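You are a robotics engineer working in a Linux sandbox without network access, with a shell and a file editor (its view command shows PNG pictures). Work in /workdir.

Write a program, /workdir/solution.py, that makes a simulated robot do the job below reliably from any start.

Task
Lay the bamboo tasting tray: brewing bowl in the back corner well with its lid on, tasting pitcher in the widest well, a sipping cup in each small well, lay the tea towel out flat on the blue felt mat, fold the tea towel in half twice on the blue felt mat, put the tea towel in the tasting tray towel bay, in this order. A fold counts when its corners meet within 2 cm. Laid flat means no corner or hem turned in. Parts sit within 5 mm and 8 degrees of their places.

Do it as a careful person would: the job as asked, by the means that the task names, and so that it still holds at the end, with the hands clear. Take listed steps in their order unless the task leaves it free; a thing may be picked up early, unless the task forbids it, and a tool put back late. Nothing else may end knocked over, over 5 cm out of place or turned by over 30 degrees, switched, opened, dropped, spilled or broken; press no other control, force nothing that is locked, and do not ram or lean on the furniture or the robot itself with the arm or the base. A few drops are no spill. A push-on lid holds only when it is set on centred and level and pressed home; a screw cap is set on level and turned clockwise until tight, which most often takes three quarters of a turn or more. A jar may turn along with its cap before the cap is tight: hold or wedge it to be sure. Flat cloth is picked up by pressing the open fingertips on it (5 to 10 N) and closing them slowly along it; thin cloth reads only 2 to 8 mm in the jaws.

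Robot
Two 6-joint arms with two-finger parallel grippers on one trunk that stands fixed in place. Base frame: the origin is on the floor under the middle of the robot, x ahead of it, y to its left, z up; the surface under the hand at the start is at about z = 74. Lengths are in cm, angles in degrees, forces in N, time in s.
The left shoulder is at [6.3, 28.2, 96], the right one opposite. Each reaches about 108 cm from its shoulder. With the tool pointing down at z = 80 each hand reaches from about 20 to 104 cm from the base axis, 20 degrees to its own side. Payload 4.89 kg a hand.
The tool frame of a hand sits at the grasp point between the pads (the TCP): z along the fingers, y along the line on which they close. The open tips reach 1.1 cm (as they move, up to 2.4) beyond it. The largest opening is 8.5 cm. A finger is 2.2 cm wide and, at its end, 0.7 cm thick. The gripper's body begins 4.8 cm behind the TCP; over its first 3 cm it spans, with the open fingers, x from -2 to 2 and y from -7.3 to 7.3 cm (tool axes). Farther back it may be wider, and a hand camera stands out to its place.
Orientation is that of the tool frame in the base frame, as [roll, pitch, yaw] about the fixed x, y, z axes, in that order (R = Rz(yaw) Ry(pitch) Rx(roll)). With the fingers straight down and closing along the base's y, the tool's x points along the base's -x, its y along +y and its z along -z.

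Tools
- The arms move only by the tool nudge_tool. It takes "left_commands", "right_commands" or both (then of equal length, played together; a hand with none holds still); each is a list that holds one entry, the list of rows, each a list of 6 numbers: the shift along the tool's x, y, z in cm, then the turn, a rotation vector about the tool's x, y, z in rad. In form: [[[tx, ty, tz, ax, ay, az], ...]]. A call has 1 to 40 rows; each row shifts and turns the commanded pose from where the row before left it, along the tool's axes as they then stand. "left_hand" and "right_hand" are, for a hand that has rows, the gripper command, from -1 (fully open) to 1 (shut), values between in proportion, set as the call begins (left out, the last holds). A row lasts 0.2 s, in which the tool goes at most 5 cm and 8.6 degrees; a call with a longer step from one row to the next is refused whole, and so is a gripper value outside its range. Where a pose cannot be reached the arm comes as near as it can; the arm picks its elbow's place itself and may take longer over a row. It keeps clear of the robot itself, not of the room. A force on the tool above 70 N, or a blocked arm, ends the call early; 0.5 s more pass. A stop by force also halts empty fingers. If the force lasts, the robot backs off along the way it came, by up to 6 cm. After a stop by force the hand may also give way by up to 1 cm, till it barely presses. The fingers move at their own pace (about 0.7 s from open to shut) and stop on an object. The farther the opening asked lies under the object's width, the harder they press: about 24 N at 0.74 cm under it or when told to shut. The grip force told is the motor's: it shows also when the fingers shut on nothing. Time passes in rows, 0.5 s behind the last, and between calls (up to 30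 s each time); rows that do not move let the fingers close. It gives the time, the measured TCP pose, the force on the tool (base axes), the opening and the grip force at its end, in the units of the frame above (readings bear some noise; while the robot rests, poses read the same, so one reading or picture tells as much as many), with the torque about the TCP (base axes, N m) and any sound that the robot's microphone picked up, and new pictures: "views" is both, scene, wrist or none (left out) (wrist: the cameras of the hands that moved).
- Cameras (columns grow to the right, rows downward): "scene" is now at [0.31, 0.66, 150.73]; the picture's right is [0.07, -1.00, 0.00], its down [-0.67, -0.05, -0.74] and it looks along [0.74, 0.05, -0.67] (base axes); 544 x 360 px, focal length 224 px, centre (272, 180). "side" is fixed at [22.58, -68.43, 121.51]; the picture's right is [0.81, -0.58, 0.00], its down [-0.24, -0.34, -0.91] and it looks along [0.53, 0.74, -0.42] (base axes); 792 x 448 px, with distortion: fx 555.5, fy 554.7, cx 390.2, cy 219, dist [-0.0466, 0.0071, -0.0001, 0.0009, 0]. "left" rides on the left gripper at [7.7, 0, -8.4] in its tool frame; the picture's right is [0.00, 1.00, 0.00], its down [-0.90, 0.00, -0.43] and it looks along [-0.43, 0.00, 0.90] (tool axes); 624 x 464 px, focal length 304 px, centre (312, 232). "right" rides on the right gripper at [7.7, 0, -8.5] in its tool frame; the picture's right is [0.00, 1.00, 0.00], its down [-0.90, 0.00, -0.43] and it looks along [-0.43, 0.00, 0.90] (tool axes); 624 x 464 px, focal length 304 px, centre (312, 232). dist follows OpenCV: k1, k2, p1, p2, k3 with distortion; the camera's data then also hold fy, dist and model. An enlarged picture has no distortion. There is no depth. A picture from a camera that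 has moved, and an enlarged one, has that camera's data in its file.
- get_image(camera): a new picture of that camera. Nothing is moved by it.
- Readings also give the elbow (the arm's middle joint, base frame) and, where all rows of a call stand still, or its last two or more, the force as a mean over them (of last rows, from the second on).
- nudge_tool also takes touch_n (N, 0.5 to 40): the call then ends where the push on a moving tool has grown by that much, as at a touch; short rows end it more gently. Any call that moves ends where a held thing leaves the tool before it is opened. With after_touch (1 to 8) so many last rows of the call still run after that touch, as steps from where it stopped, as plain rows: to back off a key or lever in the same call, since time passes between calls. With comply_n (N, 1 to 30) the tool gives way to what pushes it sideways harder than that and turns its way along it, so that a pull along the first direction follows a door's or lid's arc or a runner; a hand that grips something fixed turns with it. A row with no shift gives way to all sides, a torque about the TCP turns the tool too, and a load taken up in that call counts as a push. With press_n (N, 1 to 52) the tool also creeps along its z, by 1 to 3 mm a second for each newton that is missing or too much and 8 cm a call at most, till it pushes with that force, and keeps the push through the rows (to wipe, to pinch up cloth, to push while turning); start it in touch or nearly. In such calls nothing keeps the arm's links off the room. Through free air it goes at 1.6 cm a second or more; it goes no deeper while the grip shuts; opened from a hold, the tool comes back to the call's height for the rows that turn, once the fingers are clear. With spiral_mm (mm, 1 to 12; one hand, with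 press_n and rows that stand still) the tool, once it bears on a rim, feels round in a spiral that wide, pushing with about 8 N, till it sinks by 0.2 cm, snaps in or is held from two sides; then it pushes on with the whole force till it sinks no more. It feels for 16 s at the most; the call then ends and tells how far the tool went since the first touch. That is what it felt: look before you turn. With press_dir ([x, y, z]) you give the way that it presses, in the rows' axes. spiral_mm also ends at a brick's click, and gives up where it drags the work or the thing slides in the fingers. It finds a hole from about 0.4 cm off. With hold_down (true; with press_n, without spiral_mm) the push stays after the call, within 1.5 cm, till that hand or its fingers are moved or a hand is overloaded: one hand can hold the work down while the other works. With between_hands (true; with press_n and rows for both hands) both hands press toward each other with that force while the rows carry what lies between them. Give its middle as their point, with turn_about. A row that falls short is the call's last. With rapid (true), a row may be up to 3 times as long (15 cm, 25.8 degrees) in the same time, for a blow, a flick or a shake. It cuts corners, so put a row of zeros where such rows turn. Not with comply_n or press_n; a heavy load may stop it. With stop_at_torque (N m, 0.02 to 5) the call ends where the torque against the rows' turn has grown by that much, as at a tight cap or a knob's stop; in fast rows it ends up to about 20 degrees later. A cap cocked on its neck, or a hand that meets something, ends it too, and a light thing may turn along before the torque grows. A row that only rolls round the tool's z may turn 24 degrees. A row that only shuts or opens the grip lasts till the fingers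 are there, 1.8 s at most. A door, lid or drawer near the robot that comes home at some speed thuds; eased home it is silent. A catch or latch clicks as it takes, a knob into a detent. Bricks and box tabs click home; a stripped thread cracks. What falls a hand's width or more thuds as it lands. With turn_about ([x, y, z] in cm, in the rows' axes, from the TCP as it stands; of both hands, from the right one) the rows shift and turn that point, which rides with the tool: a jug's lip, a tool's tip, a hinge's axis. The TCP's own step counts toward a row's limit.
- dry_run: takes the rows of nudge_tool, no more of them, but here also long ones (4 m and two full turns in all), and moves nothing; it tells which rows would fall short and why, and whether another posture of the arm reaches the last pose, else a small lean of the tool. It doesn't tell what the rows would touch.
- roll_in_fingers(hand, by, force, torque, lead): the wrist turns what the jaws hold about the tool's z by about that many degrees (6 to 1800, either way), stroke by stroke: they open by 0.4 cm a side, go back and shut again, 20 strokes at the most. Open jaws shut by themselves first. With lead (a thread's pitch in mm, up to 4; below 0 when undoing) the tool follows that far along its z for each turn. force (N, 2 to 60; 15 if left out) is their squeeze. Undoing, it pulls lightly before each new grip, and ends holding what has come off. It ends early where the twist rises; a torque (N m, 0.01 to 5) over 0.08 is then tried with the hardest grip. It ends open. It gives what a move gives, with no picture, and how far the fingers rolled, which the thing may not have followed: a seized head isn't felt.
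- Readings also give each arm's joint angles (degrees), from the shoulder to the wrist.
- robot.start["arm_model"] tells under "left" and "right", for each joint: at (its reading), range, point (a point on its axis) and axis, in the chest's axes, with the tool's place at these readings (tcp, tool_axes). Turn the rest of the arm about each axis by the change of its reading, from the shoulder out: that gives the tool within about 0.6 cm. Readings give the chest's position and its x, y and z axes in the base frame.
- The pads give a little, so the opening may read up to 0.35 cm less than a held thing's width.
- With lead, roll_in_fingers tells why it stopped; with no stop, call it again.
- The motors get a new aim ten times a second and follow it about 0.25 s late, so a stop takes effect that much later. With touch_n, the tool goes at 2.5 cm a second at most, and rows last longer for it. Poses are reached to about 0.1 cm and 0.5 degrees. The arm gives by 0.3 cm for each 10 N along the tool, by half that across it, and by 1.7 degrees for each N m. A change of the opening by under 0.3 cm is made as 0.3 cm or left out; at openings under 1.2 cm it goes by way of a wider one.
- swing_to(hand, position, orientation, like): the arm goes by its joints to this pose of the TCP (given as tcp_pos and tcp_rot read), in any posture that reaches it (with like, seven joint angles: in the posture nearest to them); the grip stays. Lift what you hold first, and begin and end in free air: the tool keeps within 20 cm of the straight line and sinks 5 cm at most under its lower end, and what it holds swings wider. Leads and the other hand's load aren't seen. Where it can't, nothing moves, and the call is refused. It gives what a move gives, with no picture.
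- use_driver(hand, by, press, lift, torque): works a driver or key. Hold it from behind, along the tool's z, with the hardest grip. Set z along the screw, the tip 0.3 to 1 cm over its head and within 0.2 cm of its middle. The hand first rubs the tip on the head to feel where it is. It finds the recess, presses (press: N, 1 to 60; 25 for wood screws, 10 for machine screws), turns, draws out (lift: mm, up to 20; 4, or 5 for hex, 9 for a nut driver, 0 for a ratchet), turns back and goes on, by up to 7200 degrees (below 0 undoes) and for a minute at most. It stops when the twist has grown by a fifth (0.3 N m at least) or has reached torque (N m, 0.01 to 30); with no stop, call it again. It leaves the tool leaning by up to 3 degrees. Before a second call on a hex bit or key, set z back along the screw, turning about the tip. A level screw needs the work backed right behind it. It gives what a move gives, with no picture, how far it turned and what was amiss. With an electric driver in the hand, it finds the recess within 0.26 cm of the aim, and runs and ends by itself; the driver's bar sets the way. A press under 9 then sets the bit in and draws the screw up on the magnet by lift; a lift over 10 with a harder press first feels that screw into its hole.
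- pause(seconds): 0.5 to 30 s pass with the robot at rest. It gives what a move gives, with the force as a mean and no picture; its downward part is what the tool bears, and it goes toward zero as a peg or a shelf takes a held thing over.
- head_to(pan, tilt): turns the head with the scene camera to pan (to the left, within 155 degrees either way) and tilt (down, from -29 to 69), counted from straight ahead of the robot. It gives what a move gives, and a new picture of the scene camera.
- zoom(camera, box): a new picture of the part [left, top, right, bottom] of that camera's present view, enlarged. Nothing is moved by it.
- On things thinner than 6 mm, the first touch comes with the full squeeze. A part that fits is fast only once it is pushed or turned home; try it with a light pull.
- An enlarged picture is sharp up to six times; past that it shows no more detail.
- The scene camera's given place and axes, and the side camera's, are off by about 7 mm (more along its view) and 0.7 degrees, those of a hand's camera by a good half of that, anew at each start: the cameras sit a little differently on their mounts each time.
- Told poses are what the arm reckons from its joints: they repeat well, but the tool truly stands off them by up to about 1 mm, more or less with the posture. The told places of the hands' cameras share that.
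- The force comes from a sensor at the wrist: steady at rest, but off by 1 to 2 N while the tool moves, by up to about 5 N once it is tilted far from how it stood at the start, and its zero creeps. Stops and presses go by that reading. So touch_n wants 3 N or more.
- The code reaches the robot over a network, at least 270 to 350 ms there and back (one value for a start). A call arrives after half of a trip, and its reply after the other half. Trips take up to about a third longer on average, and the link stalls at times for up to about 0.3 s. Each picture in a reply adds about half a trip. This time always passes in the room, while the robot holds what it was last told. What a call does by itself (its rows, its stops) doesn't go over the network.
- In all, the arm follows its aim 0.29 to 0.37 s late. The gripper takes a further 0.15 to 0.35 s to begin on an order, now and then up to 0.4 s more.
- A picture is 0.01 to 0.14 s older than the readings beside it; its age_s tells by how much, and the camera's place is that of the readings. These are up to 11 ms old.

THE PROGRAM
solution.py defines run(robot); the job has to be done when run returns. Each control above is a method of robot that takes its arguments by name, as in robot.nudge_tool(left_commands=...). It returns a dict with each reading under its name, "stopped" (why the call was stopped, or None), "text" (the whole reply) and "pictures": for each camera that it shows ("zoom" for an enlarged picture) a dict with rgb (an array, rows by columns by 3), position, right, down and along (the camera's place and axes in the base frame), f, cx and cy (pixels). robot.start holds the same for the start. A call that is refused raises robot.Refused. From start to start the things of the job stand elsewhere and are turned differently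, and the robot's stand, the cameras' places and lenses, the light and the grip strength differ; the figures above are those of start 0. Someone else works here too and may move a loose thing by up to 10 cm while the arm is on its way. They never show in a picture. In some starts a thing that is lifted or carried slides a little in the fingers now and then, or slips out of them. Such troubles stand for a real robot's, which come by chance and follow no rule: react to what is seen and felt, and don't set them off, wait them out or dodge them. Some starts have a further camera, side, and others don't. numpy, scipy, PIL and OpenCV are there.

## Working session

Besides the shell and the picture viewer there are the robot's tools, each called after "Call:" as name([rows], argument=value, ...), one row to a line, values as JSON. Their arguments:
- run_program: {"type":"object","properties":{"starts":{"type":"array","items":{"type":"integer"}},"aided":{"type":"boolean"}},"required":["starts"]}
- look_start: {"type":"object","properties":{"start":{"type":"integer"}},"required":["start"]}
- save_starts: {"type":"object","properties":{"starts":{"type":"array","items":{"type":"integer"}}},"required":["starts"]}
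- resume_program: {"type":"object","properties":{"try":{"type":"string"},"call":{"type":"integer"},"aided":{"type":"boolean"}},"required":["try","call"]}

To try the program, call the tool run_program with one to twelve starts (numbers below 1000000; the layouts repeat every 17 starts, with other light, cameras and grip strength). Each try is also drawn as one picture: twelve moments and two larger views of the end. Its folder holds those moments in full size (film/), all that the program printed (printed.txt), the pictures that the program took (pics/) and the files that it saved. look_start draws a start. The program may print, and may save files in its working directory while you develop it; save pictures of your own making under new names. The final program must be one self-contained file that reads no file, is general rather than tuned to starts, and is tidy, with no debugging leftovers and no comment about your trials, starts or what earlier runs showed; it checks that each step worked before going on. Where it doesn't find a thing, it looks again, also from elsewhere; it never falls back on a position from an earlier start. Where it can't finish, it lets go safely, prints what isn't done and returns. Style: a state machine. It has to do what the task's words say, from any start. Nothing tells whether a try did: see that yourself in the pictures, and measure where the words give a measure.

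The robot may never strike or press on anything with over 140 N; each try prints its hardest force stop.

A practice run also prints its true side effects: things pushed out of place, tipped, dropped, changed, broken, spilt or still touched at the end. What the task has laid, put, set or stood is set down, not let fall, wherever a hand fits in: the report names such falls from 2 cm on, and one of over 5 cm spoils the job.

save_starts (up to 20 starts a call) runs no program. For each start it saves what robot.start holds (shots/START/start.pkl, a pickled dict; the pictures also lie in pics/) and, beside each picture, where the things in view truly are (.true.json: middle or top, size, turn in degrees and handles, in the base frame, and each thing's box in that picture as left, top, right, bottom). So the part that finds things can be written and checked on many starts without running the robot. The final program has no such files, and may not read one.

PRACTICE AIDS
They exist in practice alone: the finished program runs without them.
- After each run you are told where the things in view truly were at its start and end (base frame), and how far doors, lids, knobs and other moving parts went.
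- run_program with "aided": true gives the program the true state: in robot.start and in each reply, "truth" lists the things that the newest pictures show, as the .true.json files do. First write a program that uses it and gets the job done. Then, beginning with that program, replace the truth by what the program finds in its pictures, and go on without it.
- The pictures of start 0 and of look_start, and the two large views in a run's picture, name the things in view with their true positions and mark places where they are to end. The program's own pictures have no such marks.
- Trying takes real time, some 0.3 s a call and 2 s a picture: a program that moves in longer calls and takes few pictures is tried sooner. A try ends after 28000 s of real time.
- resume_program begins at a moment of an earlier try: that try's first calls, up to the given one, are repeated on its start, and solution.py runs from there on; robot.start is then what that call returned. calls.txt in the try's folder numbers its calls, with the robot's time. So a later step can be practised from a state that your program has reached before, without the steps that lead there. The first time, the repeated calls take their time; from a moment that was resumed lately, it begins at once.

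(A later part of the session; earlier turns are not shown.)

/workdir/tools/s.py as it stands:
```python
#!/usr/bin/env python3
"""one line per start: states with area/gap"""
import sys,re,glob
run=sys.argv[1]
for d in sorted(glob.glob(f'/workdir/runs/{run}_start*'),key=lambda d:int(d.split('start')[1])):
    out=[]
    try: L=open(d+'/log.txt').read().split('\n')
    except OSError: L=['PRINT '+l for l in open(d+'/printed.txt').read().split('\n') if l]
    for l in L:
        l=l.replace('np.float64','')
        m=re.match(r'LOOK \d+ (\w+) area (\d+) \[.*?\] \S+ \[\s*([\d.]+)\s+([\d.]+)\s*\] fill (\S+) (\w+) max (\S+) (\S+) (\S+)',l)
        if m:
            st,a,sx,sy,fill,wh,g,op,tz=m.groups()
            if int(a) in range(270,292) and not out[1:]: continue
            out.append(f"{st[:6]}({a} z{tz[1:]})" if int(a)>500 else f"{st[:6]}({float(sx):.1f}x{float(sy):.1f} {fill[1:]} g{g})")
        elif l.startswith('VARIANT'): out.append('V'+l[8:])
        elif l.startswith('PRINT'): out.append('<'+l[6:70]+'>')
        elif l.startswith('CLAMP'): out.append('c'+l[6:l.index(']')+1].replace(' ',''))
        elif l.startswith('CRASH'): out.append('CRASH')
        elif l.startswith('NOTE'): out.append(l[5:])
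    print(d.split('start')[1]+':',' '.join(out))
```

Call:
run_program(starts=[0,1,2,3,4,5,6,7,8,9,10,11], aided=true)

```text
start 0: the program ran to its end; ended at 301 s after 138 calls; force stops 0; side effects: none; picture: runs/035_start0/film.png
truly, at the start (base frame, cm): bamboo tasting tray middle [73.7, 30.3, 75.1], turned -91.0 degrees; brewing bowl middle [91.9, 48.8, 76.4], turned -7.0 degrees; tasting pitcher middle [90.9, 25.2, 76.4], turned -3.0 degrees; sipping cup middle [91.5, 16.2, 75.4], turned 2.0 degrees; sipping cup middle [104.1, 18.1, 75.4], turned -13.0 degrees; brewing bowl lid middle [96.8, 34.3, 75.3], turned 4.0 degrees; tea towel middle [77.4, -31.9, 75.4], its own corners [[80.0, -33.5, 74.1], [85.5, -37.3, 74.1], [72.6, -39.1, 74.1], [66.9, -22.2, 74.7]], 37% lying open; blue felt mat top [81.0, -5.5, 74.4], turned -90.0 degrees; tasting tray towel bay top [73.6, 23.5, 74.6], turned -91.0 degrees; bamboo size sign middle [74.0, -56.0, 80.9], turned -85.0 degrees
truly, at the end (base frame, cm): bamboo tasting tray middle [73.7, 30.3, 75.1], turned -91.0 degrees; brewing bowl middle [91.9, 48.8, 76.4], turned -7.0 degrees; tasting pitcher middle [90.9, 25.2, 76.4], turned -3.0 degrees; sipping cup middle [91.5, 16.2, 75.4], turned 2.0 degrees; sipping cup middle [104.1, 18.1, 75.4], turned -13.0 degrees; brewing bowl lid middle [96.8, 34.3, 75.3], turned 4.0 degrees; tea towel middle [72.9, 23.5, 75.1], its own corners [[66.8, 16.0, 74.9], [67.2, 16.2, 74.8], [67.1, 16.4, 74.7], [68.3, 15.9, 75.7]], 26% lying open; blue felt mat top [81.0, -5.5, 74.4], turned -90.0 degrees; tasting tray towel bay top [73.6, 23.5, 74.6], turned -91.0 degrees
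[ WARN:0@280.231] global loadsave.cpp:1063 imwrite_ Unsupported depth image for selected encoder is fallbacked to CV_8U.

start 1: the program ran to its end; ended at 305 s after 140 calls; force stops 0; side effects: none; picture: runs/035_start1/film.png
truly, at the start (base frame, cm): bamboo tasting tray middle [72.2, 36.6, 75.1], turned -86.0 degrees; brewing bowl middle [93.8, 48.5, 76.4], turned 17.0 degrees; tasting pitcher middle [94.2, 27.5, 76.4], turned -7.0 degrees; sipping cup middle [89.0, 16.7, 75.4], turned 9.0 degrees; sipping cup middle [104.8, 15.4, 75.4], turned -21.0 degrees; brewing bowl lid middle [96.0, 35.7, 75.3], turned 3.0 degrees; tea towel middle [77.4, -31.9, 75.4], its own corners [[80.0, -33.5, 74.1], [85.5, -37.3, 74.1], [72.6, -39.1, 74.1], [66.9, -22.2, 74.7]], 37% lying open; blue felt mat top [81.0, -5.5, 74.4], turned -90.0 degrees; tasting tray towel bay top [72.7, 29.8, 74.6], turned -86.0 degrees; bamboo size sign middle [74.0, -56.0, 80.9], turned -85.0 degrees; folded green t-shirt middle [74.3, -55.7, 77.1], turned -89.0 degrees; folded green t-shirt middle [75.4, -56.4, 75.0], turned -91.0 degrees
truly, at the end (base frame, cm): bamboo tasting tray middle [72.2, 36.6, 75.1], turned -86.0 degrees; brewing bowl middle [93.8, 48.5, 76.4], turned 17.0 degrees; tasting pitcher middle [94.2, 27.5, 76.4], turned -7.0 degrees; sipping cup middle [89.0, 16.7, 75.4], turned 9.0 degrees; sipping cup middle [104.8, 15.4, 75.4], turned -21.0 degrees; brewing bowl lid middle [96.0, 35.7, 75.3], turned 3.0 degrees; tea towel middle [71.7, 29.5, 75.1], its own corners [[65.1, 22.8, 75.5], [65.6, 22.4, 75.2], [65.4, 22.5, 74.7], [65.7, 22.8, 75.7]], 27% lying open; blue felt mat top [81.0, -5.5, 74.4], turned -90.0 degrees; tasting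 tray towel bay top [72.7, 29.8, 74.6], turned -86.0 degrees
[ WARN:0@298.271] global loadsave.cpp:1063 imwrite_ Unsupported depth image for selected encoder is fallbacked to CV_8U.

start 2: the program ran to its end; ended at 302 s after 140 calls; force stops 0; side effects: none; picture: runs/035_start2/film.png
truly, at the start (base frame, cm): bamboo tasting tray middle [74.0, 32.7, 75.1], turned -86.0 degrees; brewing bowl middle [93.2, 45.3, 76.4], turned 11.0 degrees; tasting pitcher middle [94.6, 27.7, 76.4], turned -10.0 degrees; sipping cup middle [90.8, 19.5, 75.4], turned -14.0 degrees; sipping cup middle [101.0, 17.4, 75.4], turned 21.0 degrees; brewing bowl lid middle [96.8, 35.9, 75.3], turned 2.0 degrees; tea towel middle [77.4, -31.9, 75.4], its own corners [[80.0, -33.5, 74.1], [85.5, -37.3, 74.1], [72.6, -39.1, 74.1], [66.9, -22.2, 74.7]], 37% lying open; blue felt mat top [81.0, -5.5, 74.4], turned -90.0 degrees; tasting tray towel bay top [74.4, 25.9, 74.6], turned -86.0 degrees
truly, at the end (base frame, cm): bamboo tasting tray middle [74.0, 32.7, 75.1], turned -86.0 degrees; brewing bowl middle [93.2, 45.3, 76.4], turned 11.0 degrees; tasting pitcher middle [94.6, 27.7, 76.4], turned -10.0 degrees; sipping cup middle [90.8, 19.5, 75.4], turned -14.0 degrees; sipping cup middle [101.0, 17.4, 75.4], turned 21.0 degrees; brewing bowl lid middle [96.8, 35.9, 75.3], turned 2.0 degrees; tea towel middle [74.6, 25.0, 75.3], its own corners [[68.0, 18.5, 75.0], [68.3, 18.5, 74.9], [68.2, 18.4, 74.7], [68.7, 18.3, 75.2]], 24% lying open; blue felt mat top [81.0, -5.5, 74.4], turned -90.0 degrees; tasting tray towel bay top [74.4, 25.9, 74.6], turned -86.0 degrees
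[ WARN:0@287.054] global loadsave.cpp:1063 imwrite_ Unsupported depth image for selected encoder is fallbacked to CV_8U.

start 3: the program ran to its end; ended at 301 s after 138 calls; force stops 0; side effects: none; picture: runs/035_start3/film.png
truly, at the start (base frame, cm): bamboo tasting tray middle [72.8, 36.4, 75.1], turned -96.0 degrees; brewing bowl middle [94.2, 49.5, 76.4], turned -22.0 degrees; tasting pitcher middle [92.6, 27.2, 76.4], turned -4.0 degrees; sipping cup middle [91.0, 15.9, 75.4], turned 3.0 degrees; sipping cup middle [103.6, 7.7, 75.4], turned -34.0 degrees; brewing bowl lid middle [95.3, 38.0, 75.3], turned -14.0 degrees; tea towel middle [77.4, -31.9, 75.4], its own corners [[80.0, -33.5, 74.1], [85.5, -37.3, 74.1], [72.6, -39.1, 74.1], [66.9, -22.2, 74.7]], 37% lying open; blue felt mat top [81.0, -5.5, 74.4], turned -90.0 degrees; tasting tray towel bay top [72.1, 29.6, 74.6], turned -96.0 degrees; bamboo size sign middle [74.0, -56.0, 80.9], turned -85.0 degrees; folded green t-shirt middle [74.3, -55.7, 77.1], turned -89.0 degrees; folded green t-shirt middle [75.4, -56.4, 75.0], turned -91.0 degrees
truly, at the end (base frame, cm): bamboo tasting tray middle [72.8, 36.4, 75.1], turned -96.0 degrees; brewing bowl middle [94.2, 49.5, 76.4], turned -22.0 degrees; tasting pitcher middle [92.6, 27.2, 76.4], turned -4.0 degrees; sipping cup middle [91.0, 15.9, 75.4], turned 3.0 degrees; sipping cup middle [103.6, 7.7, 75.4], turned -34.0 degrees; brewing bowl lid middle [95.3, 38.0, 75.3], turned -14.0 degrees; tea towel middle [72.0, 29.7, 75.1], its own corners [[65.5, 22.5, 74.9], [65.9, 22.9, 74.8], [65.7, 23.1, 74.7], [66.6, 22.3, 75.5]], 26% lying open; blue felt mat top [81.0, -5.5, 74.4], turned -90.0 degrees; tasting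 tray towel bay top [72.1, 29.6, 74.6], turned -96.0 degrees
[ WARN:0@284.293] global loadsave.cpp:1063 imwrite_ Unsupported depth image for selected encoder is fallbacked to CV_8U.

start 4: the program ran to its end; ended at 311 s after 141 calls; force stops 0; side effects: none; picture: runs/035_start4/film.png
truly, at the start (base frame, cm): bamboo tasting tray middle [71.6, 35.5, 75.1], turned -88.0 degrees; brewing bowl middle [101.4, 36.8, 76.4], turned -3.0 degrees; tasting pitcher middle [87.8, 26.3, 76.4], turned 12.0 degrees; sipping cup middle [91.0, 16.3, 75.4], turned 5.0 degrees; sipping cup middle [96.4, 24.9, 75.4], turned -22.0 degrees; brewing bowl lid middle [91.4, 40.0, 75.3], turned 3.0 degrees; tea towel middle [77.4, -31.9, 75.4], its own corners [[80.0, -33.5, 74.1], [85.5, -37.3, 74.1], [72.6, -39.1, 74.1], [66.9, -22.2, 74.7]], 37% lying open; blue felt mat top [81.0, -5.5, 74.4], turned -90.0 degrees; tasting tray towel bay top [71.8, 28.7, 74.6], turned -88.0 degrees; bamboo size sign middle [74.0, -56.0, 80.9], turned -85.0 degrees; folded green t-shirt middle [74.3, -55.7, 77.1], turned -89.0 degrees; folded green t-shirt middle [75.4, -56.4, 75.0], turned -91.0 degrees
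truly, at the end (base frame, cm): bamboo tasting tray middle [71.6, 35.5, 75.1], turned -88.0 degrees; brewing bowl middle [101.4, 36.8, 76.4], turned -3.0 degrees; tasting pitcher middle [87.8, 26.3, 76.4], turned 12.0 degrees; sipping cup middle [91.0, 16.3, 75.4], turned 5.0 degrees; sipping cup middle [96.4, 24.9, 75.4], turned -22.0 degrees; brewing bowl lid middle [91.4, 40.0, 75.3], turned 3.0 degrees; tea towel middle [70.8, 28.0, 75.1], its own corners [[64.6, 20.5, 74.9], [65.3, 20.7, 74.8], [65.2, 21.1, 74.7], [65.3, 20.6, 75.3]], 25% lying open; blue felt mat top [81.0, -5.5, 74.4], turned -90.0 degrees; tasting tray towel bay top [71.8, 28.7, 74.6], turned -88.0 degrees
[ WARN:0@292.315] global loadsave.cpp:1063 imwrite_ Unsupported depth image for selected encoder is fallbacked to CV_8U.

start 5: the program ran to its end; ended at 308 s after 140 calls; force stops 0; side effects: none; picture: runs/035_start5/film.png
truly, at the start (base frame, cm): bamboo tasting tray middle [73.3, 36.4, 75.1], turned -94.0 degrees; brewing bowl middle [97.3, 47.7, 76.4], turned 16.0 degrees; tasting pitcher middle [94.0, 28.0, 76.4], turned 0.0 degrees; sipping cup middle [91.6, 17.1, 75.4], turned 4.0 degrees; sipping cup middle [100.4, 19.0, 75.4], turned 5.0 degrees; brewing bowl lid middle [97.5, 35.9, 75.3], turned 3.0 degrees; tea towel middle [77.4, -31.9, 75.4], its own corners [[80.0, -33.5, 74.1], [85.5, -37.3, 74.1], [72.6, -39.1, 74.1], [66.9, -22.2, 74.7]], 37% lying open; blue felt mat top [81.0, -5.5, 74.4], turned -90.0 degrees; tasting tray towel bay top [72.8, 29.6, 74.6], turned -94.0 degrees
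truly, at the end (base frame, cm): bamboo tasting tray middle [73.3, 36.4, 75.1], turned -94.0 degrees; brewing bowl middle [97.3, 47.7, 76.4], turned 16.0 degrees; tasting pitcher middle [94.0, 28.0, 76.4], turned 0.0 degrees; sipping cup middle [91.6, 17.1, 75.4], turned 4.0 degrees; sipping cup middle [100.4, 19.0, 75.4], turned 5.0 degrees; brewing bowl lid middle [97.5, 35.9, 75.3], turned 3.0 degrees; tea towel middle [71.8, 29.3, 75.1], its own corners [[64.8, 22.5, 74.8], [65.6, 22.7, 74.8], [65.5, 22.7, 74.7], [65.6, 22.7, 75.8]], 26% lying open; blue felt mat top [81.0, -5.5, 74.4], turned -90.0 degrees; tasting tray towel bay top [72.8, 29.6, 74.6], turned -94.0 degrees
[ WARN:0@293.499] global loadsave.cpp:1063 imwrite_ Unsupported depth image for selected encoder is fallbacked to CV_8U.

start 6: the program ran to its end; ended at 319 s after 147 calls; force stops 0; side effects: none; picture: runs/035_start6/film.png
truly, at the start (base frame, cm): bamboo tasting tray middle [72.8, 34.3, 75.1], turned -91.0 degrees; brewing bowl middle [97.0, 44.5, 76.4], turned -24.0 degrees; tasting pitcher middle [93.6, 26.7, 76.4], turned 4.0 degrees; sipping cup middle [89.1, 18.6, 75.4], turned -23.0 degrees; sipping cup middle [103.5, 18.4, 75.4], turned -5.0 degrees; brewing bowl lid middle [95.8, 35.2, 75.3], turned 4.0 degrees; tea towel middle [77.4, -31.9, 75.4], its own corners [[80.0, -33.5, 74.1], [85.5, -37.3, 74.1], [72.6, -39.1, 74.1], [66.9, -22.2, 74.7]], 37% lying open; blue felt mat top [81.0, -5.5, 74.4], turned -90.0 degrees; tasting tray towel bay top [72.6, 27.5, 74.6], turned -91.0 degrees; bamboo size sign middle [74.0, -56.0, 80.9], turned -85.0 degrees; folded green t-shirt middle [74.3, -55.7, 77.1], turned -89.0 degrees
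truly, at the end (base frame, cm): bamboo tasting tray middle [72.8, 34.3, 75.1], turned -91.0 degrees; brewing bowl middle [97.0, 44.5, 76.4], turned -24.0 degrees; tasting pitcher middle [93.6, 26.7, 76.4], turned 4.0 degrees; sipping cup middle [89.1, 18.6, 75.4], turned -23.0 degrees; sipping cup middle [103.5, 18.4, 75.4], turned -5.0 degrees; brewing bowl lid middle [95.8, 35.2, 75.3], turned 4.0 degrees; tea towel middle [72.2, 27.6, 75.2], its own corners [[66.0, 20.2, 75.2], [66.8, 20.4, 75.1], [65.8, 20.6, 74.7], [67.1, 20.1, 75.6]], 25% lying open; blue felt mat top [81.0, -5.5, 74.4], turned -90.0 degrees; tasting tray towel bay top [72.6, 27.5, 74.6], turned -91.0 degrees

start 7: the program ran to its end; ended at 296 s after 137 calls; force stops 0; side effects: none; picture: runs/035_start7/film.png
truly, at the start (base frame, cm): bamboo tasting tray middle [74.0, 35.4, 75.1], turned -88.0 degrees; brewing bowl middle [92.3, 44.0, 76.4], turned 4.0 degrees; tasting pitcher middle [91.5, 27.5, 76.4], turned -6.0 degrees; sipping cup middle [90.3, 15.4, 75.4], turned -2.0 degrees; sipping cup middle [104.9, 16.1, 75.4], turned 22.0 degrees; brewing bowl lid middle [94.0, 35.7, 75.3], turned -6.0 degrees; tea towel middle [77.4, -31.9, 75.4], its own corners [[80.0, -33.5, 74.1], [85.5, -37.3, 74.1], [72.6, -39.1, 74.1], [66.9, -22.2, 74.7]], 37% lying open; blue felt mat top [81.0, -5.5, 74.4], turned -90.0 degrees; tasting tray towel bay top [74.2, 28.6, 74.6], turned -88.0 degrees
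truly, at the end (base frame, cm): bamboo tasting tray middle [74.0, 35.4, 75.1], turned -88.0 degrees; brewing bowl middle [92.3, 44.0, 76.4], turned 4.0 degrees; tasting pitcher middle [91.5, 27.5, 76.4], turned -6.0 degrees; sipping cup middle [90.3, 15.4, 75.4], turned -2.0 degrees; sipping cup middle [104.9, 16.1, 75.4], turned 22.0 degrees; brewing bowl lid middle [94.0, 35.7, 75.3], turned -6.0 degrees; tea towel middle [73.8, 28.3, 75.2], its own corners [[67.9, 20.6, 75.4], [68.8, 20.9, 75.2], [68.6, 20.9, 74.7], [69.3, 20.7, 75.7]], 25% lying open; blue felt mat top [81.0, -5.5, 74.4], turned -90.0 degrees; tasting tray towel bay top [74.2, 28.6, 74.6], turned -88.0 degrees

start 8: the program ran to its end; ended at 294 s after 139 calls; force stops 0; side effects: none; picture: runs/035_start8/film.png
truly, at the start (base frame, cm): bamboo tasting tray middle [74.0, 32.0, 75.1], turned -90.0 degrees; brewing bowl middle [96.0, 47.1, 76.4], turned -3.0 degrees; tasting pitcher middle [91.9, 27.1, 76.4], turned -2.0 degrees; sipping cup middle [91.3, 14.8, 75.4], turned -3.0 degrees; sipping cup middle [100.4, 12.9, 75.4], turned 26.0 degrees; brewing bowl lid middle [92.5, 35.7, 75.3], turned 27.0 degrees; tea towel middle [77.4, -31.9, 75.4], its own corners [[80.0, -33.5, 74.1], [85.5, -37.3, 74.1], [72.6, -39.1, 74.1], [66.9, -22.2, 74.7]], 37% lying open; blue felt mat top [81.0, -5.5, 74.4], turned -90.0 degrees; tasting tray towel bay top [74.0, 25.2, 74.6], turned -90.0 degrees; bamboo size sign middle [74.0, -56.0, 80.9], turned -85.0 degrees; folded green t-shirt middle [74.3, -55.7, 77.1], turned -89.0 degrees; folded green t-shirt middle [75.4, -56.4, 75.0], turned -91.0 degrees
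truly, at the end (base frame, cm): bamboo tasting tray middle [74.0, 32.0, 75.1], turned -90.0 degrees; brewing bowl middle [96.0, 47.1, 76.4], turned -3.0 degrees; tasting pitcher middle [91.9, 27.1, 76.4], turned -2.0 degrees; sipping cup middle [91.3, 14.8, 75.4], turned -3.0 degrees; sipping cup middle [100.4, 12.9, 75.4], turned 26.0 degrees; brewing bowl lid middle [92.5, 35.7, 75.3], turned 27.0 degrees; tea towel middle [73.3, 24.7, 75.0], its own corners [[66.8, 17.7, 75.0], [67.3, 17.9, 74.9], [67.2, 17.8, 74.7], [67.4, 17.9, 75.3]], 26% lying open; blue felt mat top [81.0, -5.5, 74.4], turned -90.0 degrees; tasting tray towel bay top [74.0, 25.2, 74.6], turned -90.0 degrees

start 9: the program ran to its end; ended at 438 s after 216 calls; force stops 0; side effects: none; picture: runs/035_start9/film.png
truly, at the start (base frame, cm): bamboo tasting tray middle [74.6, 33.8, 75.1], turned -89.0 degrees; brewing bowl middle [97.5, 47.7, 76.4], turned -1.0 degrees; tasting pitcher middle [94.3, 27.3, 76.4], turned -4.0 degrees; sipping cup middle [91.3, 14.4, 75.4], turned -11.0 degrees; sipping cup middle [101.4, 19.7, 75.4], turned -2.0 degrees; brewing bowl lid middle [91.2, 39.7, 75.3], turned 1.0 degrees; tea towel middle [77.4, -31.9, 75.4], its own corners [[80.0, -33.5, 74.1], [85.5, -37.3, 74.1], [72.6, -39.1, 74.1], [66.9, -22.2, 74.7]], 37% lying open; blue felt mat top [81.0, -5.5, 74.4], turned -90.0 degrees; tasting tray towel bay top [74.7, 27.0, 74.6], turned -89.0 degrees
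truly, at the end (base frame, cm): bamboo tasting tray middle [74.6, 33.8, 75.1], turned -89.0 degrees; brewing bowl middle [97.5, 47.7, 76.4], turned -1.0 degrees; tasting pitcher middle [94.3, 27.3, 76.4], turned -4.0 degrees; sipping cup middle [91.3, 14.4, 75.4], turned -11.0 degrees; sipping cup middle [101.4, 19.7, 75.4], turned -2.0 degrees; brewing bowl lid middle [91.2, 39.7, 75.3], turned 1.0 degrees; tea towel middle [67.3, -4.6, 75.4], its own corners [[67.4, -12.6, 75.3], [68.3, -11.6, 74.7], [69.9, -10.8, 74.7], [66.9, -14.1, 75.5]], 21% lying open; blue felt mat top [81.0, -5.5, 74.4], turned -90.0 degrees; tasting tray towel bay top [74.7, 27.0, 74.6], turned -89.0 degrees

start 10: the program ran to its end; ended at 318 s after 140 calls; force stops 0; side effects: none; picture: runs/035_start10/film.png
truly, at the start (base frame, cm): bamboo tasting tray middle [72.3, 32.0, 75.1], turned -94.0 degrees; brewing bowl middle [94.5, 45.7, 76.4], turned 5.0 degrees; tasting pitcher middle [90.5, 24.4, 76.4], turned -9.0 degrees; sipping cup middle [89.6, 16.9, 75.4], turned -2.0 degrees; sipping cup middle [99.0, 15.8, 75.4], turned 11.0 degrees; brewing bowl lid middle [96.7, 35.4, 75.3], turned -15.0 degrees; tea towel middle [77.4, -31.9, 75.4], its own corners [[80.0, -33.5, 74.1], [85.5, -37.3, 74.1], [72.6, -39.1, 74.1], [66.9, -22.2, 74.7]], 37% lying open; blue felt mat top [81.0, -5.5, 74.4], turned -90.0 degrees; tasting tray towel bay top [71.8, 25.2, 74.6], turned -94.0 degrees
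truly, at the end (base frame, cm): bamboo tasting tray middle [72.3, 32.0, 75.1], turned -94.0 degrees; brewing bowl middle [94.5, 45.7, 76.4], turned 5.0 degrees; tasting pitcher middle [90.5, 24.4, 76.4], turned -9.0 degrees; sipping cup middle [89.6, 16.9, 75.4], turned -2.0 degrees; sipping cup middle [99.0, 15.8, 75.4], turned 11.0 degrees; brewing bowl lid middle [96.7, 35.4, 75.3], turned -15.0 degrees; tea towel middle [71.2, 25.1, 75.2], its own corners [[65.1, 17.9, 75.7], [65.7, 18.0, 75.5], [64.8, 18.0, 75.0], [66.4, 17.8, 75.9]], 25% lying open; blue felt mat top [81.0, -5.5, 74.4], turned -90.0 degrees; tasting tray towel bay top [71.8, 25.2, 74.6], turned -94.0 degrees

start 11: the program ran to its end; ended at 292 s after 135 calls; force stops 0; side effects: none; picture: runs/035_start11/film.png
truly, at the start (base frame, cm): bamboo tasting tray middle [73.4, 36.6, 75.1], turned -89.0 degrees; brewing bowl middle [98.4, 43.9, 76.4], turned 2.0 degrees; tasting pitcher middle [94.1, 27.2, 76.4], turned -5.0 degrees; sipping cup middle [90.1, 15.4, 75.4], turned -16.0 degrees; sipping cup middle [102.1, 9.8, 75.4], turned -13.0 degrees; brewing bowl lid middle [90.5, 35.5, 75.3], turned 1.0 degrees; tea towel middle [77.4, -31.9, 75.4], its own corners [[80.0, -33.5, 74.1], [85.5, -37.3, 74.1], [72.6, -39.1, 74.1], [66.9, -22.2, 74.7]], 37% lying open; blue felt mat top [81.0, -5.5, 74.4], turned -90.0 degrees; tasting tray towel bay top [73.6, 29.8, 74.6], turned -89.0 degrees; bamboo size sign middle [74.0, -56.0, 80.9], turned -85.0 degrees; folded green t-shirt middle [74.3, -55.7, 77.1], turned -89.0 degrees; folded green t-shirt middle [75.4, -56.4, 75.0], turned -91.0 degrees
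truly, at the end (base frame, cm): bamboo tasting tray middle [73.4, 36.6, 75.1], turned -89.0 degrees; brewing bowl middle [98.4, 43.9, 76.4], turned 2.0 degrees; tasting pitcher middle [94.1, 27.2, 76.4], turned -5.0 degrees; sipping cup middle [90.1, 15.4, 75.4], turned -16.0 degrees; sipping cup middle [102.1, 9.8, 75.4], turned -13.0 degrees; brewing bowl lid middle [90.5, 35.5, 75.3], turned 1.0 degrees; tea towel middle [72.7, 29.6, 75.1], its own corners [[67.1, 22.1, 75.2], [67.2, 22.0, 74.9], [67.2, 22.0, 74.7], [67.9, 22.4, 75.3]], 25% lying open; blue felt mat top [81.0, -5.5, 74.4], turned -90.0 degrees; tasting tray towel bay top [73.6, 29.8, 74.6], turned -89.0 degrees
```

```bash
cd /workdir; tools/s.py 035 | cut -c1-700
```

```text
0: V0 rel[29.5 29.3 24.0 z0.4 0.0 top1.5 96] pat[29.5 29.2 24.4 z0.5 0.0 top1.5 96] fold_o(783 z6.0) slide_(28.4x14.5 .96 g1.7) o3.3,3.0 fold_a(27.5x14.9 .97 g2.5) c[0.23,0.29] push_s(14.3x14.8 .97 g1.7) o4.2,3.8 stow_s(12.8x14.8 .90 g1.7) c[0.41,0.41] end(14.0x14.7 .98 g1.7) <Done.>
1: V20 rel[28.5 29.4 25.5 z0.2 0.0 top1.6 97] pat[29.3 29.4 25.6 z0.0 0.0 top1.4 97] fold_o(784 z5.9) slide_(27.8x14.6 .97 g0.5) o3.5,3.1 fold_a(27.3x14.8 .93 g1.8) c[0.24,0.29] push_s(14.2x14.8 .98 g1.5) o4.0,3.8 stow_s(10.8x14.9 .95 g1.5) c[0.41,0.43] end(13.9x14.5 .97 g1.1) <Done.>
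2: V35 rel[28.5 29.1 26.8 z0.1 0.0 top1.3 97] pat[28.5 29.1 26.9 z0.1 0.0 top1.3 97] fold_o(792 z5.8) slide_(28.0x14.6 .98 g0.8) o3.2,3.1 fold_a(26.8x14.8 .97 g1.0) c[0.23,0.23] push_s(14.3x14.7 .99 g0.7) o3.7,3.7 stow_s(11.7x14.9 .95 g0.9) c[0.35,0.39] end(13.9x14.3 .96 g0.8) <Done.>
3: V0 rel[29.0 29.3 25.9 z0.4 0.0 top0.9 98] pat[29.1 29.2 26.2 z0.3 0.0 top0.9 98] fold_o(796 z5.4) slide_(28.2x14.6 .98 g0.8) o3.4,2.9 fold_a(27.6x14.8 .95 g1.2) c[0.24,0.24] push_s(14.2x14.8 .98 g1.3) o4.4,3.8 stow_s(12.4x14.9 .92 g1.4) c[0.36,0.39] end(14.1x14.5 .98 g1.4) <Done.>
4: V20 rel[28.6 29.3 25.0 z0.0 0.0 top1.6 96] pat[29.1 29.3 25.3 z0.4 0.0 top1.3 97] fold_o(785 z5.8) slide_(27.8x14.7 .97 g0.7) o3.3,3.2 fold_a(27.4x14.8 .95 g1.7) c[0.25,0.28] push_s(14.3x14.8 .98 g1.0) o4.2,4.2 stow_s(10.8x14.9 .95 g1.2) c[0.37,0.43] end(14.4x14.5 .97 g0.9) <Done.>
5: V35 rel[27.5 28.9 26.3 z0.1 0.0 top1.1 97] pat[27.4 28.9 26.4 z0.0 0.0 top0.8 98] fold_o(791 z5.3) slide_(27.9x14.8 .98 g1.1) o3.3,3.0 fold_a(27.4x14.8 .95 g1.9) c[0.24,0.24] push_s(14.4x14.9 .98 g1.3) o4.1,3.8 stow_s(11.1x14.8 .94 g1.4) c[0.35,0.4] end(14.0x14.7 .98 g1.3) <Done.>
6: V0 rel[28.9 29.4 25.3 z0.1 0.0 top1.4 97] pat[28.8 29.3 25.5 z0.1 0.0 top1.0 97] fold_o(781 z5.5) slide_(28.0x14.8 .96 g0.9) o3.2,3.2 fold_a(27.4x14.8 .95 g1.0) c[0.24,0.24] push_s(14.3x14.8 .98 g1.2) o4.1,3.9 stow_s(12.7x14.9 .91 g1.3) c[0.36,0.41] end(14.0x14.4 .98 g1.7) <Done.>
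7: V20 rel[29.0 29.2 25.8 z0.2 0.0 top0.9 98] pat[29.1 29.1 26.0 z0.2 0.0 top0.7 98] fold_o(795 z5.2) slide_(28.1x14.7 .98 g0.8) o3.3,3.0 fold_a(27.5x14.7 .96 g1.0) c[0.29,0.29] push_s(14.4x14.6 .97 g1.2) o4.0,3.9 stow_s(12.6x14.9 .95 g1.3) c[0.41,0.41] end(14.1x14.4 .96 g1.4) <Done.>
8: V35 rel[28.1 28.9 25.6 z0.1 0.0 top1.3 96] pat[28.7 28.8 25.9 z0.0 0.0 top1.2 97] fold_o(787 z5.7) slide_(27.9x14.8 .97 g0.6) o3.2,3.1 fold_a(27.5x14.8 .95 g1.8) c[0.25,0.29] push_s(14.3x14.8 .98 g1.0) o3.8,3.9 stow_s(11.2x14.9 .95 g1.2) c[0.4,0.43] end(13.8x14.6 .99 g0.7) <Done.>
9: V0 rel[29.5 29.0 24.2 z0.9 0.0 top2.6 91] pat[29.5 29.0 24.7 z0.9 0.1 top2.5 91] spread(717 z7.0) rel[28.2 29.5 26.6 z2.0 0.0 top2.0 97] pat[28.4 29.5 27.1 z0.9 0.0 top1.1 98] fold_o(788 z5.6) slide_(30.1x13.5 .97 g1.0) o3.0,3.3 fold_a(27.9x13.8 .96 g1.0) c[0.23,0.23] push_s(15.3x14.1 .98 g0.9) o3.5,3.9 push_s(12.6x14.2 .94 g1.3) o4.0,4.4 stow_s(10.8x14.1 .95 g1.2) <stow_square: the fingers did not catch all layers> o4.3,4.4 stow_s(10.7x14.4 .93 g2.0) <stow_square: the fingers did not catch all layers> spread(11.7x14.3 .86 g4.5) rel[1.7 1.6 4.3 z1.6 0.1 top3.8 20] pat[1.6 1.8 4.5 z1.0 0.2 top3.2 21] spread(13.4x13.6 .85 g4.5) <Not done: lay the towel out flat on the mat; fold the towel in
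10: V20 rel[29.1 29.5 26.3 z0.2 0.0 top0.9 99] pat[29.2 29.5 26.3 z0.2 0.0 top0.8 99] fold_o(799 z5.3) slide_(28.2x14.8 .97 g0.8) o3.5,3.3 fold_a(27.4x14.7 .95 g1.0) c[0.25,0.25] push_s(14.3x14.8 .98 g1.1) o3.9,3.6 stow_s(12.8x15.0 .95 g1.2) c[0.36,0.4] end(14.1x14.4 .96 g1.8) <Done.>
11: V35 rel[28.1 29.0 26.7 z0.0 0.0 top1.3 98] pat[28.4 29.0 26.6 z0.0 0.0 top1.3 98] fold_o(795 z5.8) slide_(28.0x14.7 .98 g0.7) o3.5,3.3 fold_a(27.2x14.8 .95 g1.2) c[0.23,0.27] push_s(14.2x14.8 .99 g0.8) o3.7,3.7 stow_s(12.6x14.9 .94 g0.9) c[0.39,0.43] end(13.7x14.8 .97 g1.0) <Done.>
```

```bash
cd /workdir && wc -l src/*.py dev/*.py && ls
```

```text
   133 src/p0_geometry.py
   282 src/p1_robot.py
    54 src/p2_mat.py
   246 src/p3_tray.py
   111 src/p4_serve.py
   155 src/p5_towel.py
   284 src/p6_cloth.py
   100 src/p7_fold.py
   325 src/p8_job.py
   132 dev/base.py
    32 dev/common.py
    54 dev/data.py
    41 dev/dbg.py
    19 dev/e1.py
    75 dev/e10.py
    18 dev/e11.py
    40 dev/e12.py
    64 dev/e13.py
    41 dev/e14.py
    56 dev/e15.py
    69 dev/e16.py
   114 dev/e17.py
   114 dev/e18.py
    17 dev/e2.py
    34 dev/e3.py
    21 dev/e4.py
    23 dev/e5.py
    46 dev/e6.py
    22 dev/e7.py
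    18 dev/e8.py
    19 dev/e9.py
    25 dev/fold1.py
    51 dev/h.py
   232 dev/p6_flip.py
    26 dev/tw.py
    18 dev/x.py
    27 dev/x2.py
  3138 total
__pycache__
dev
out
pics
runs
shots
solution.py
src
start0
tools
```

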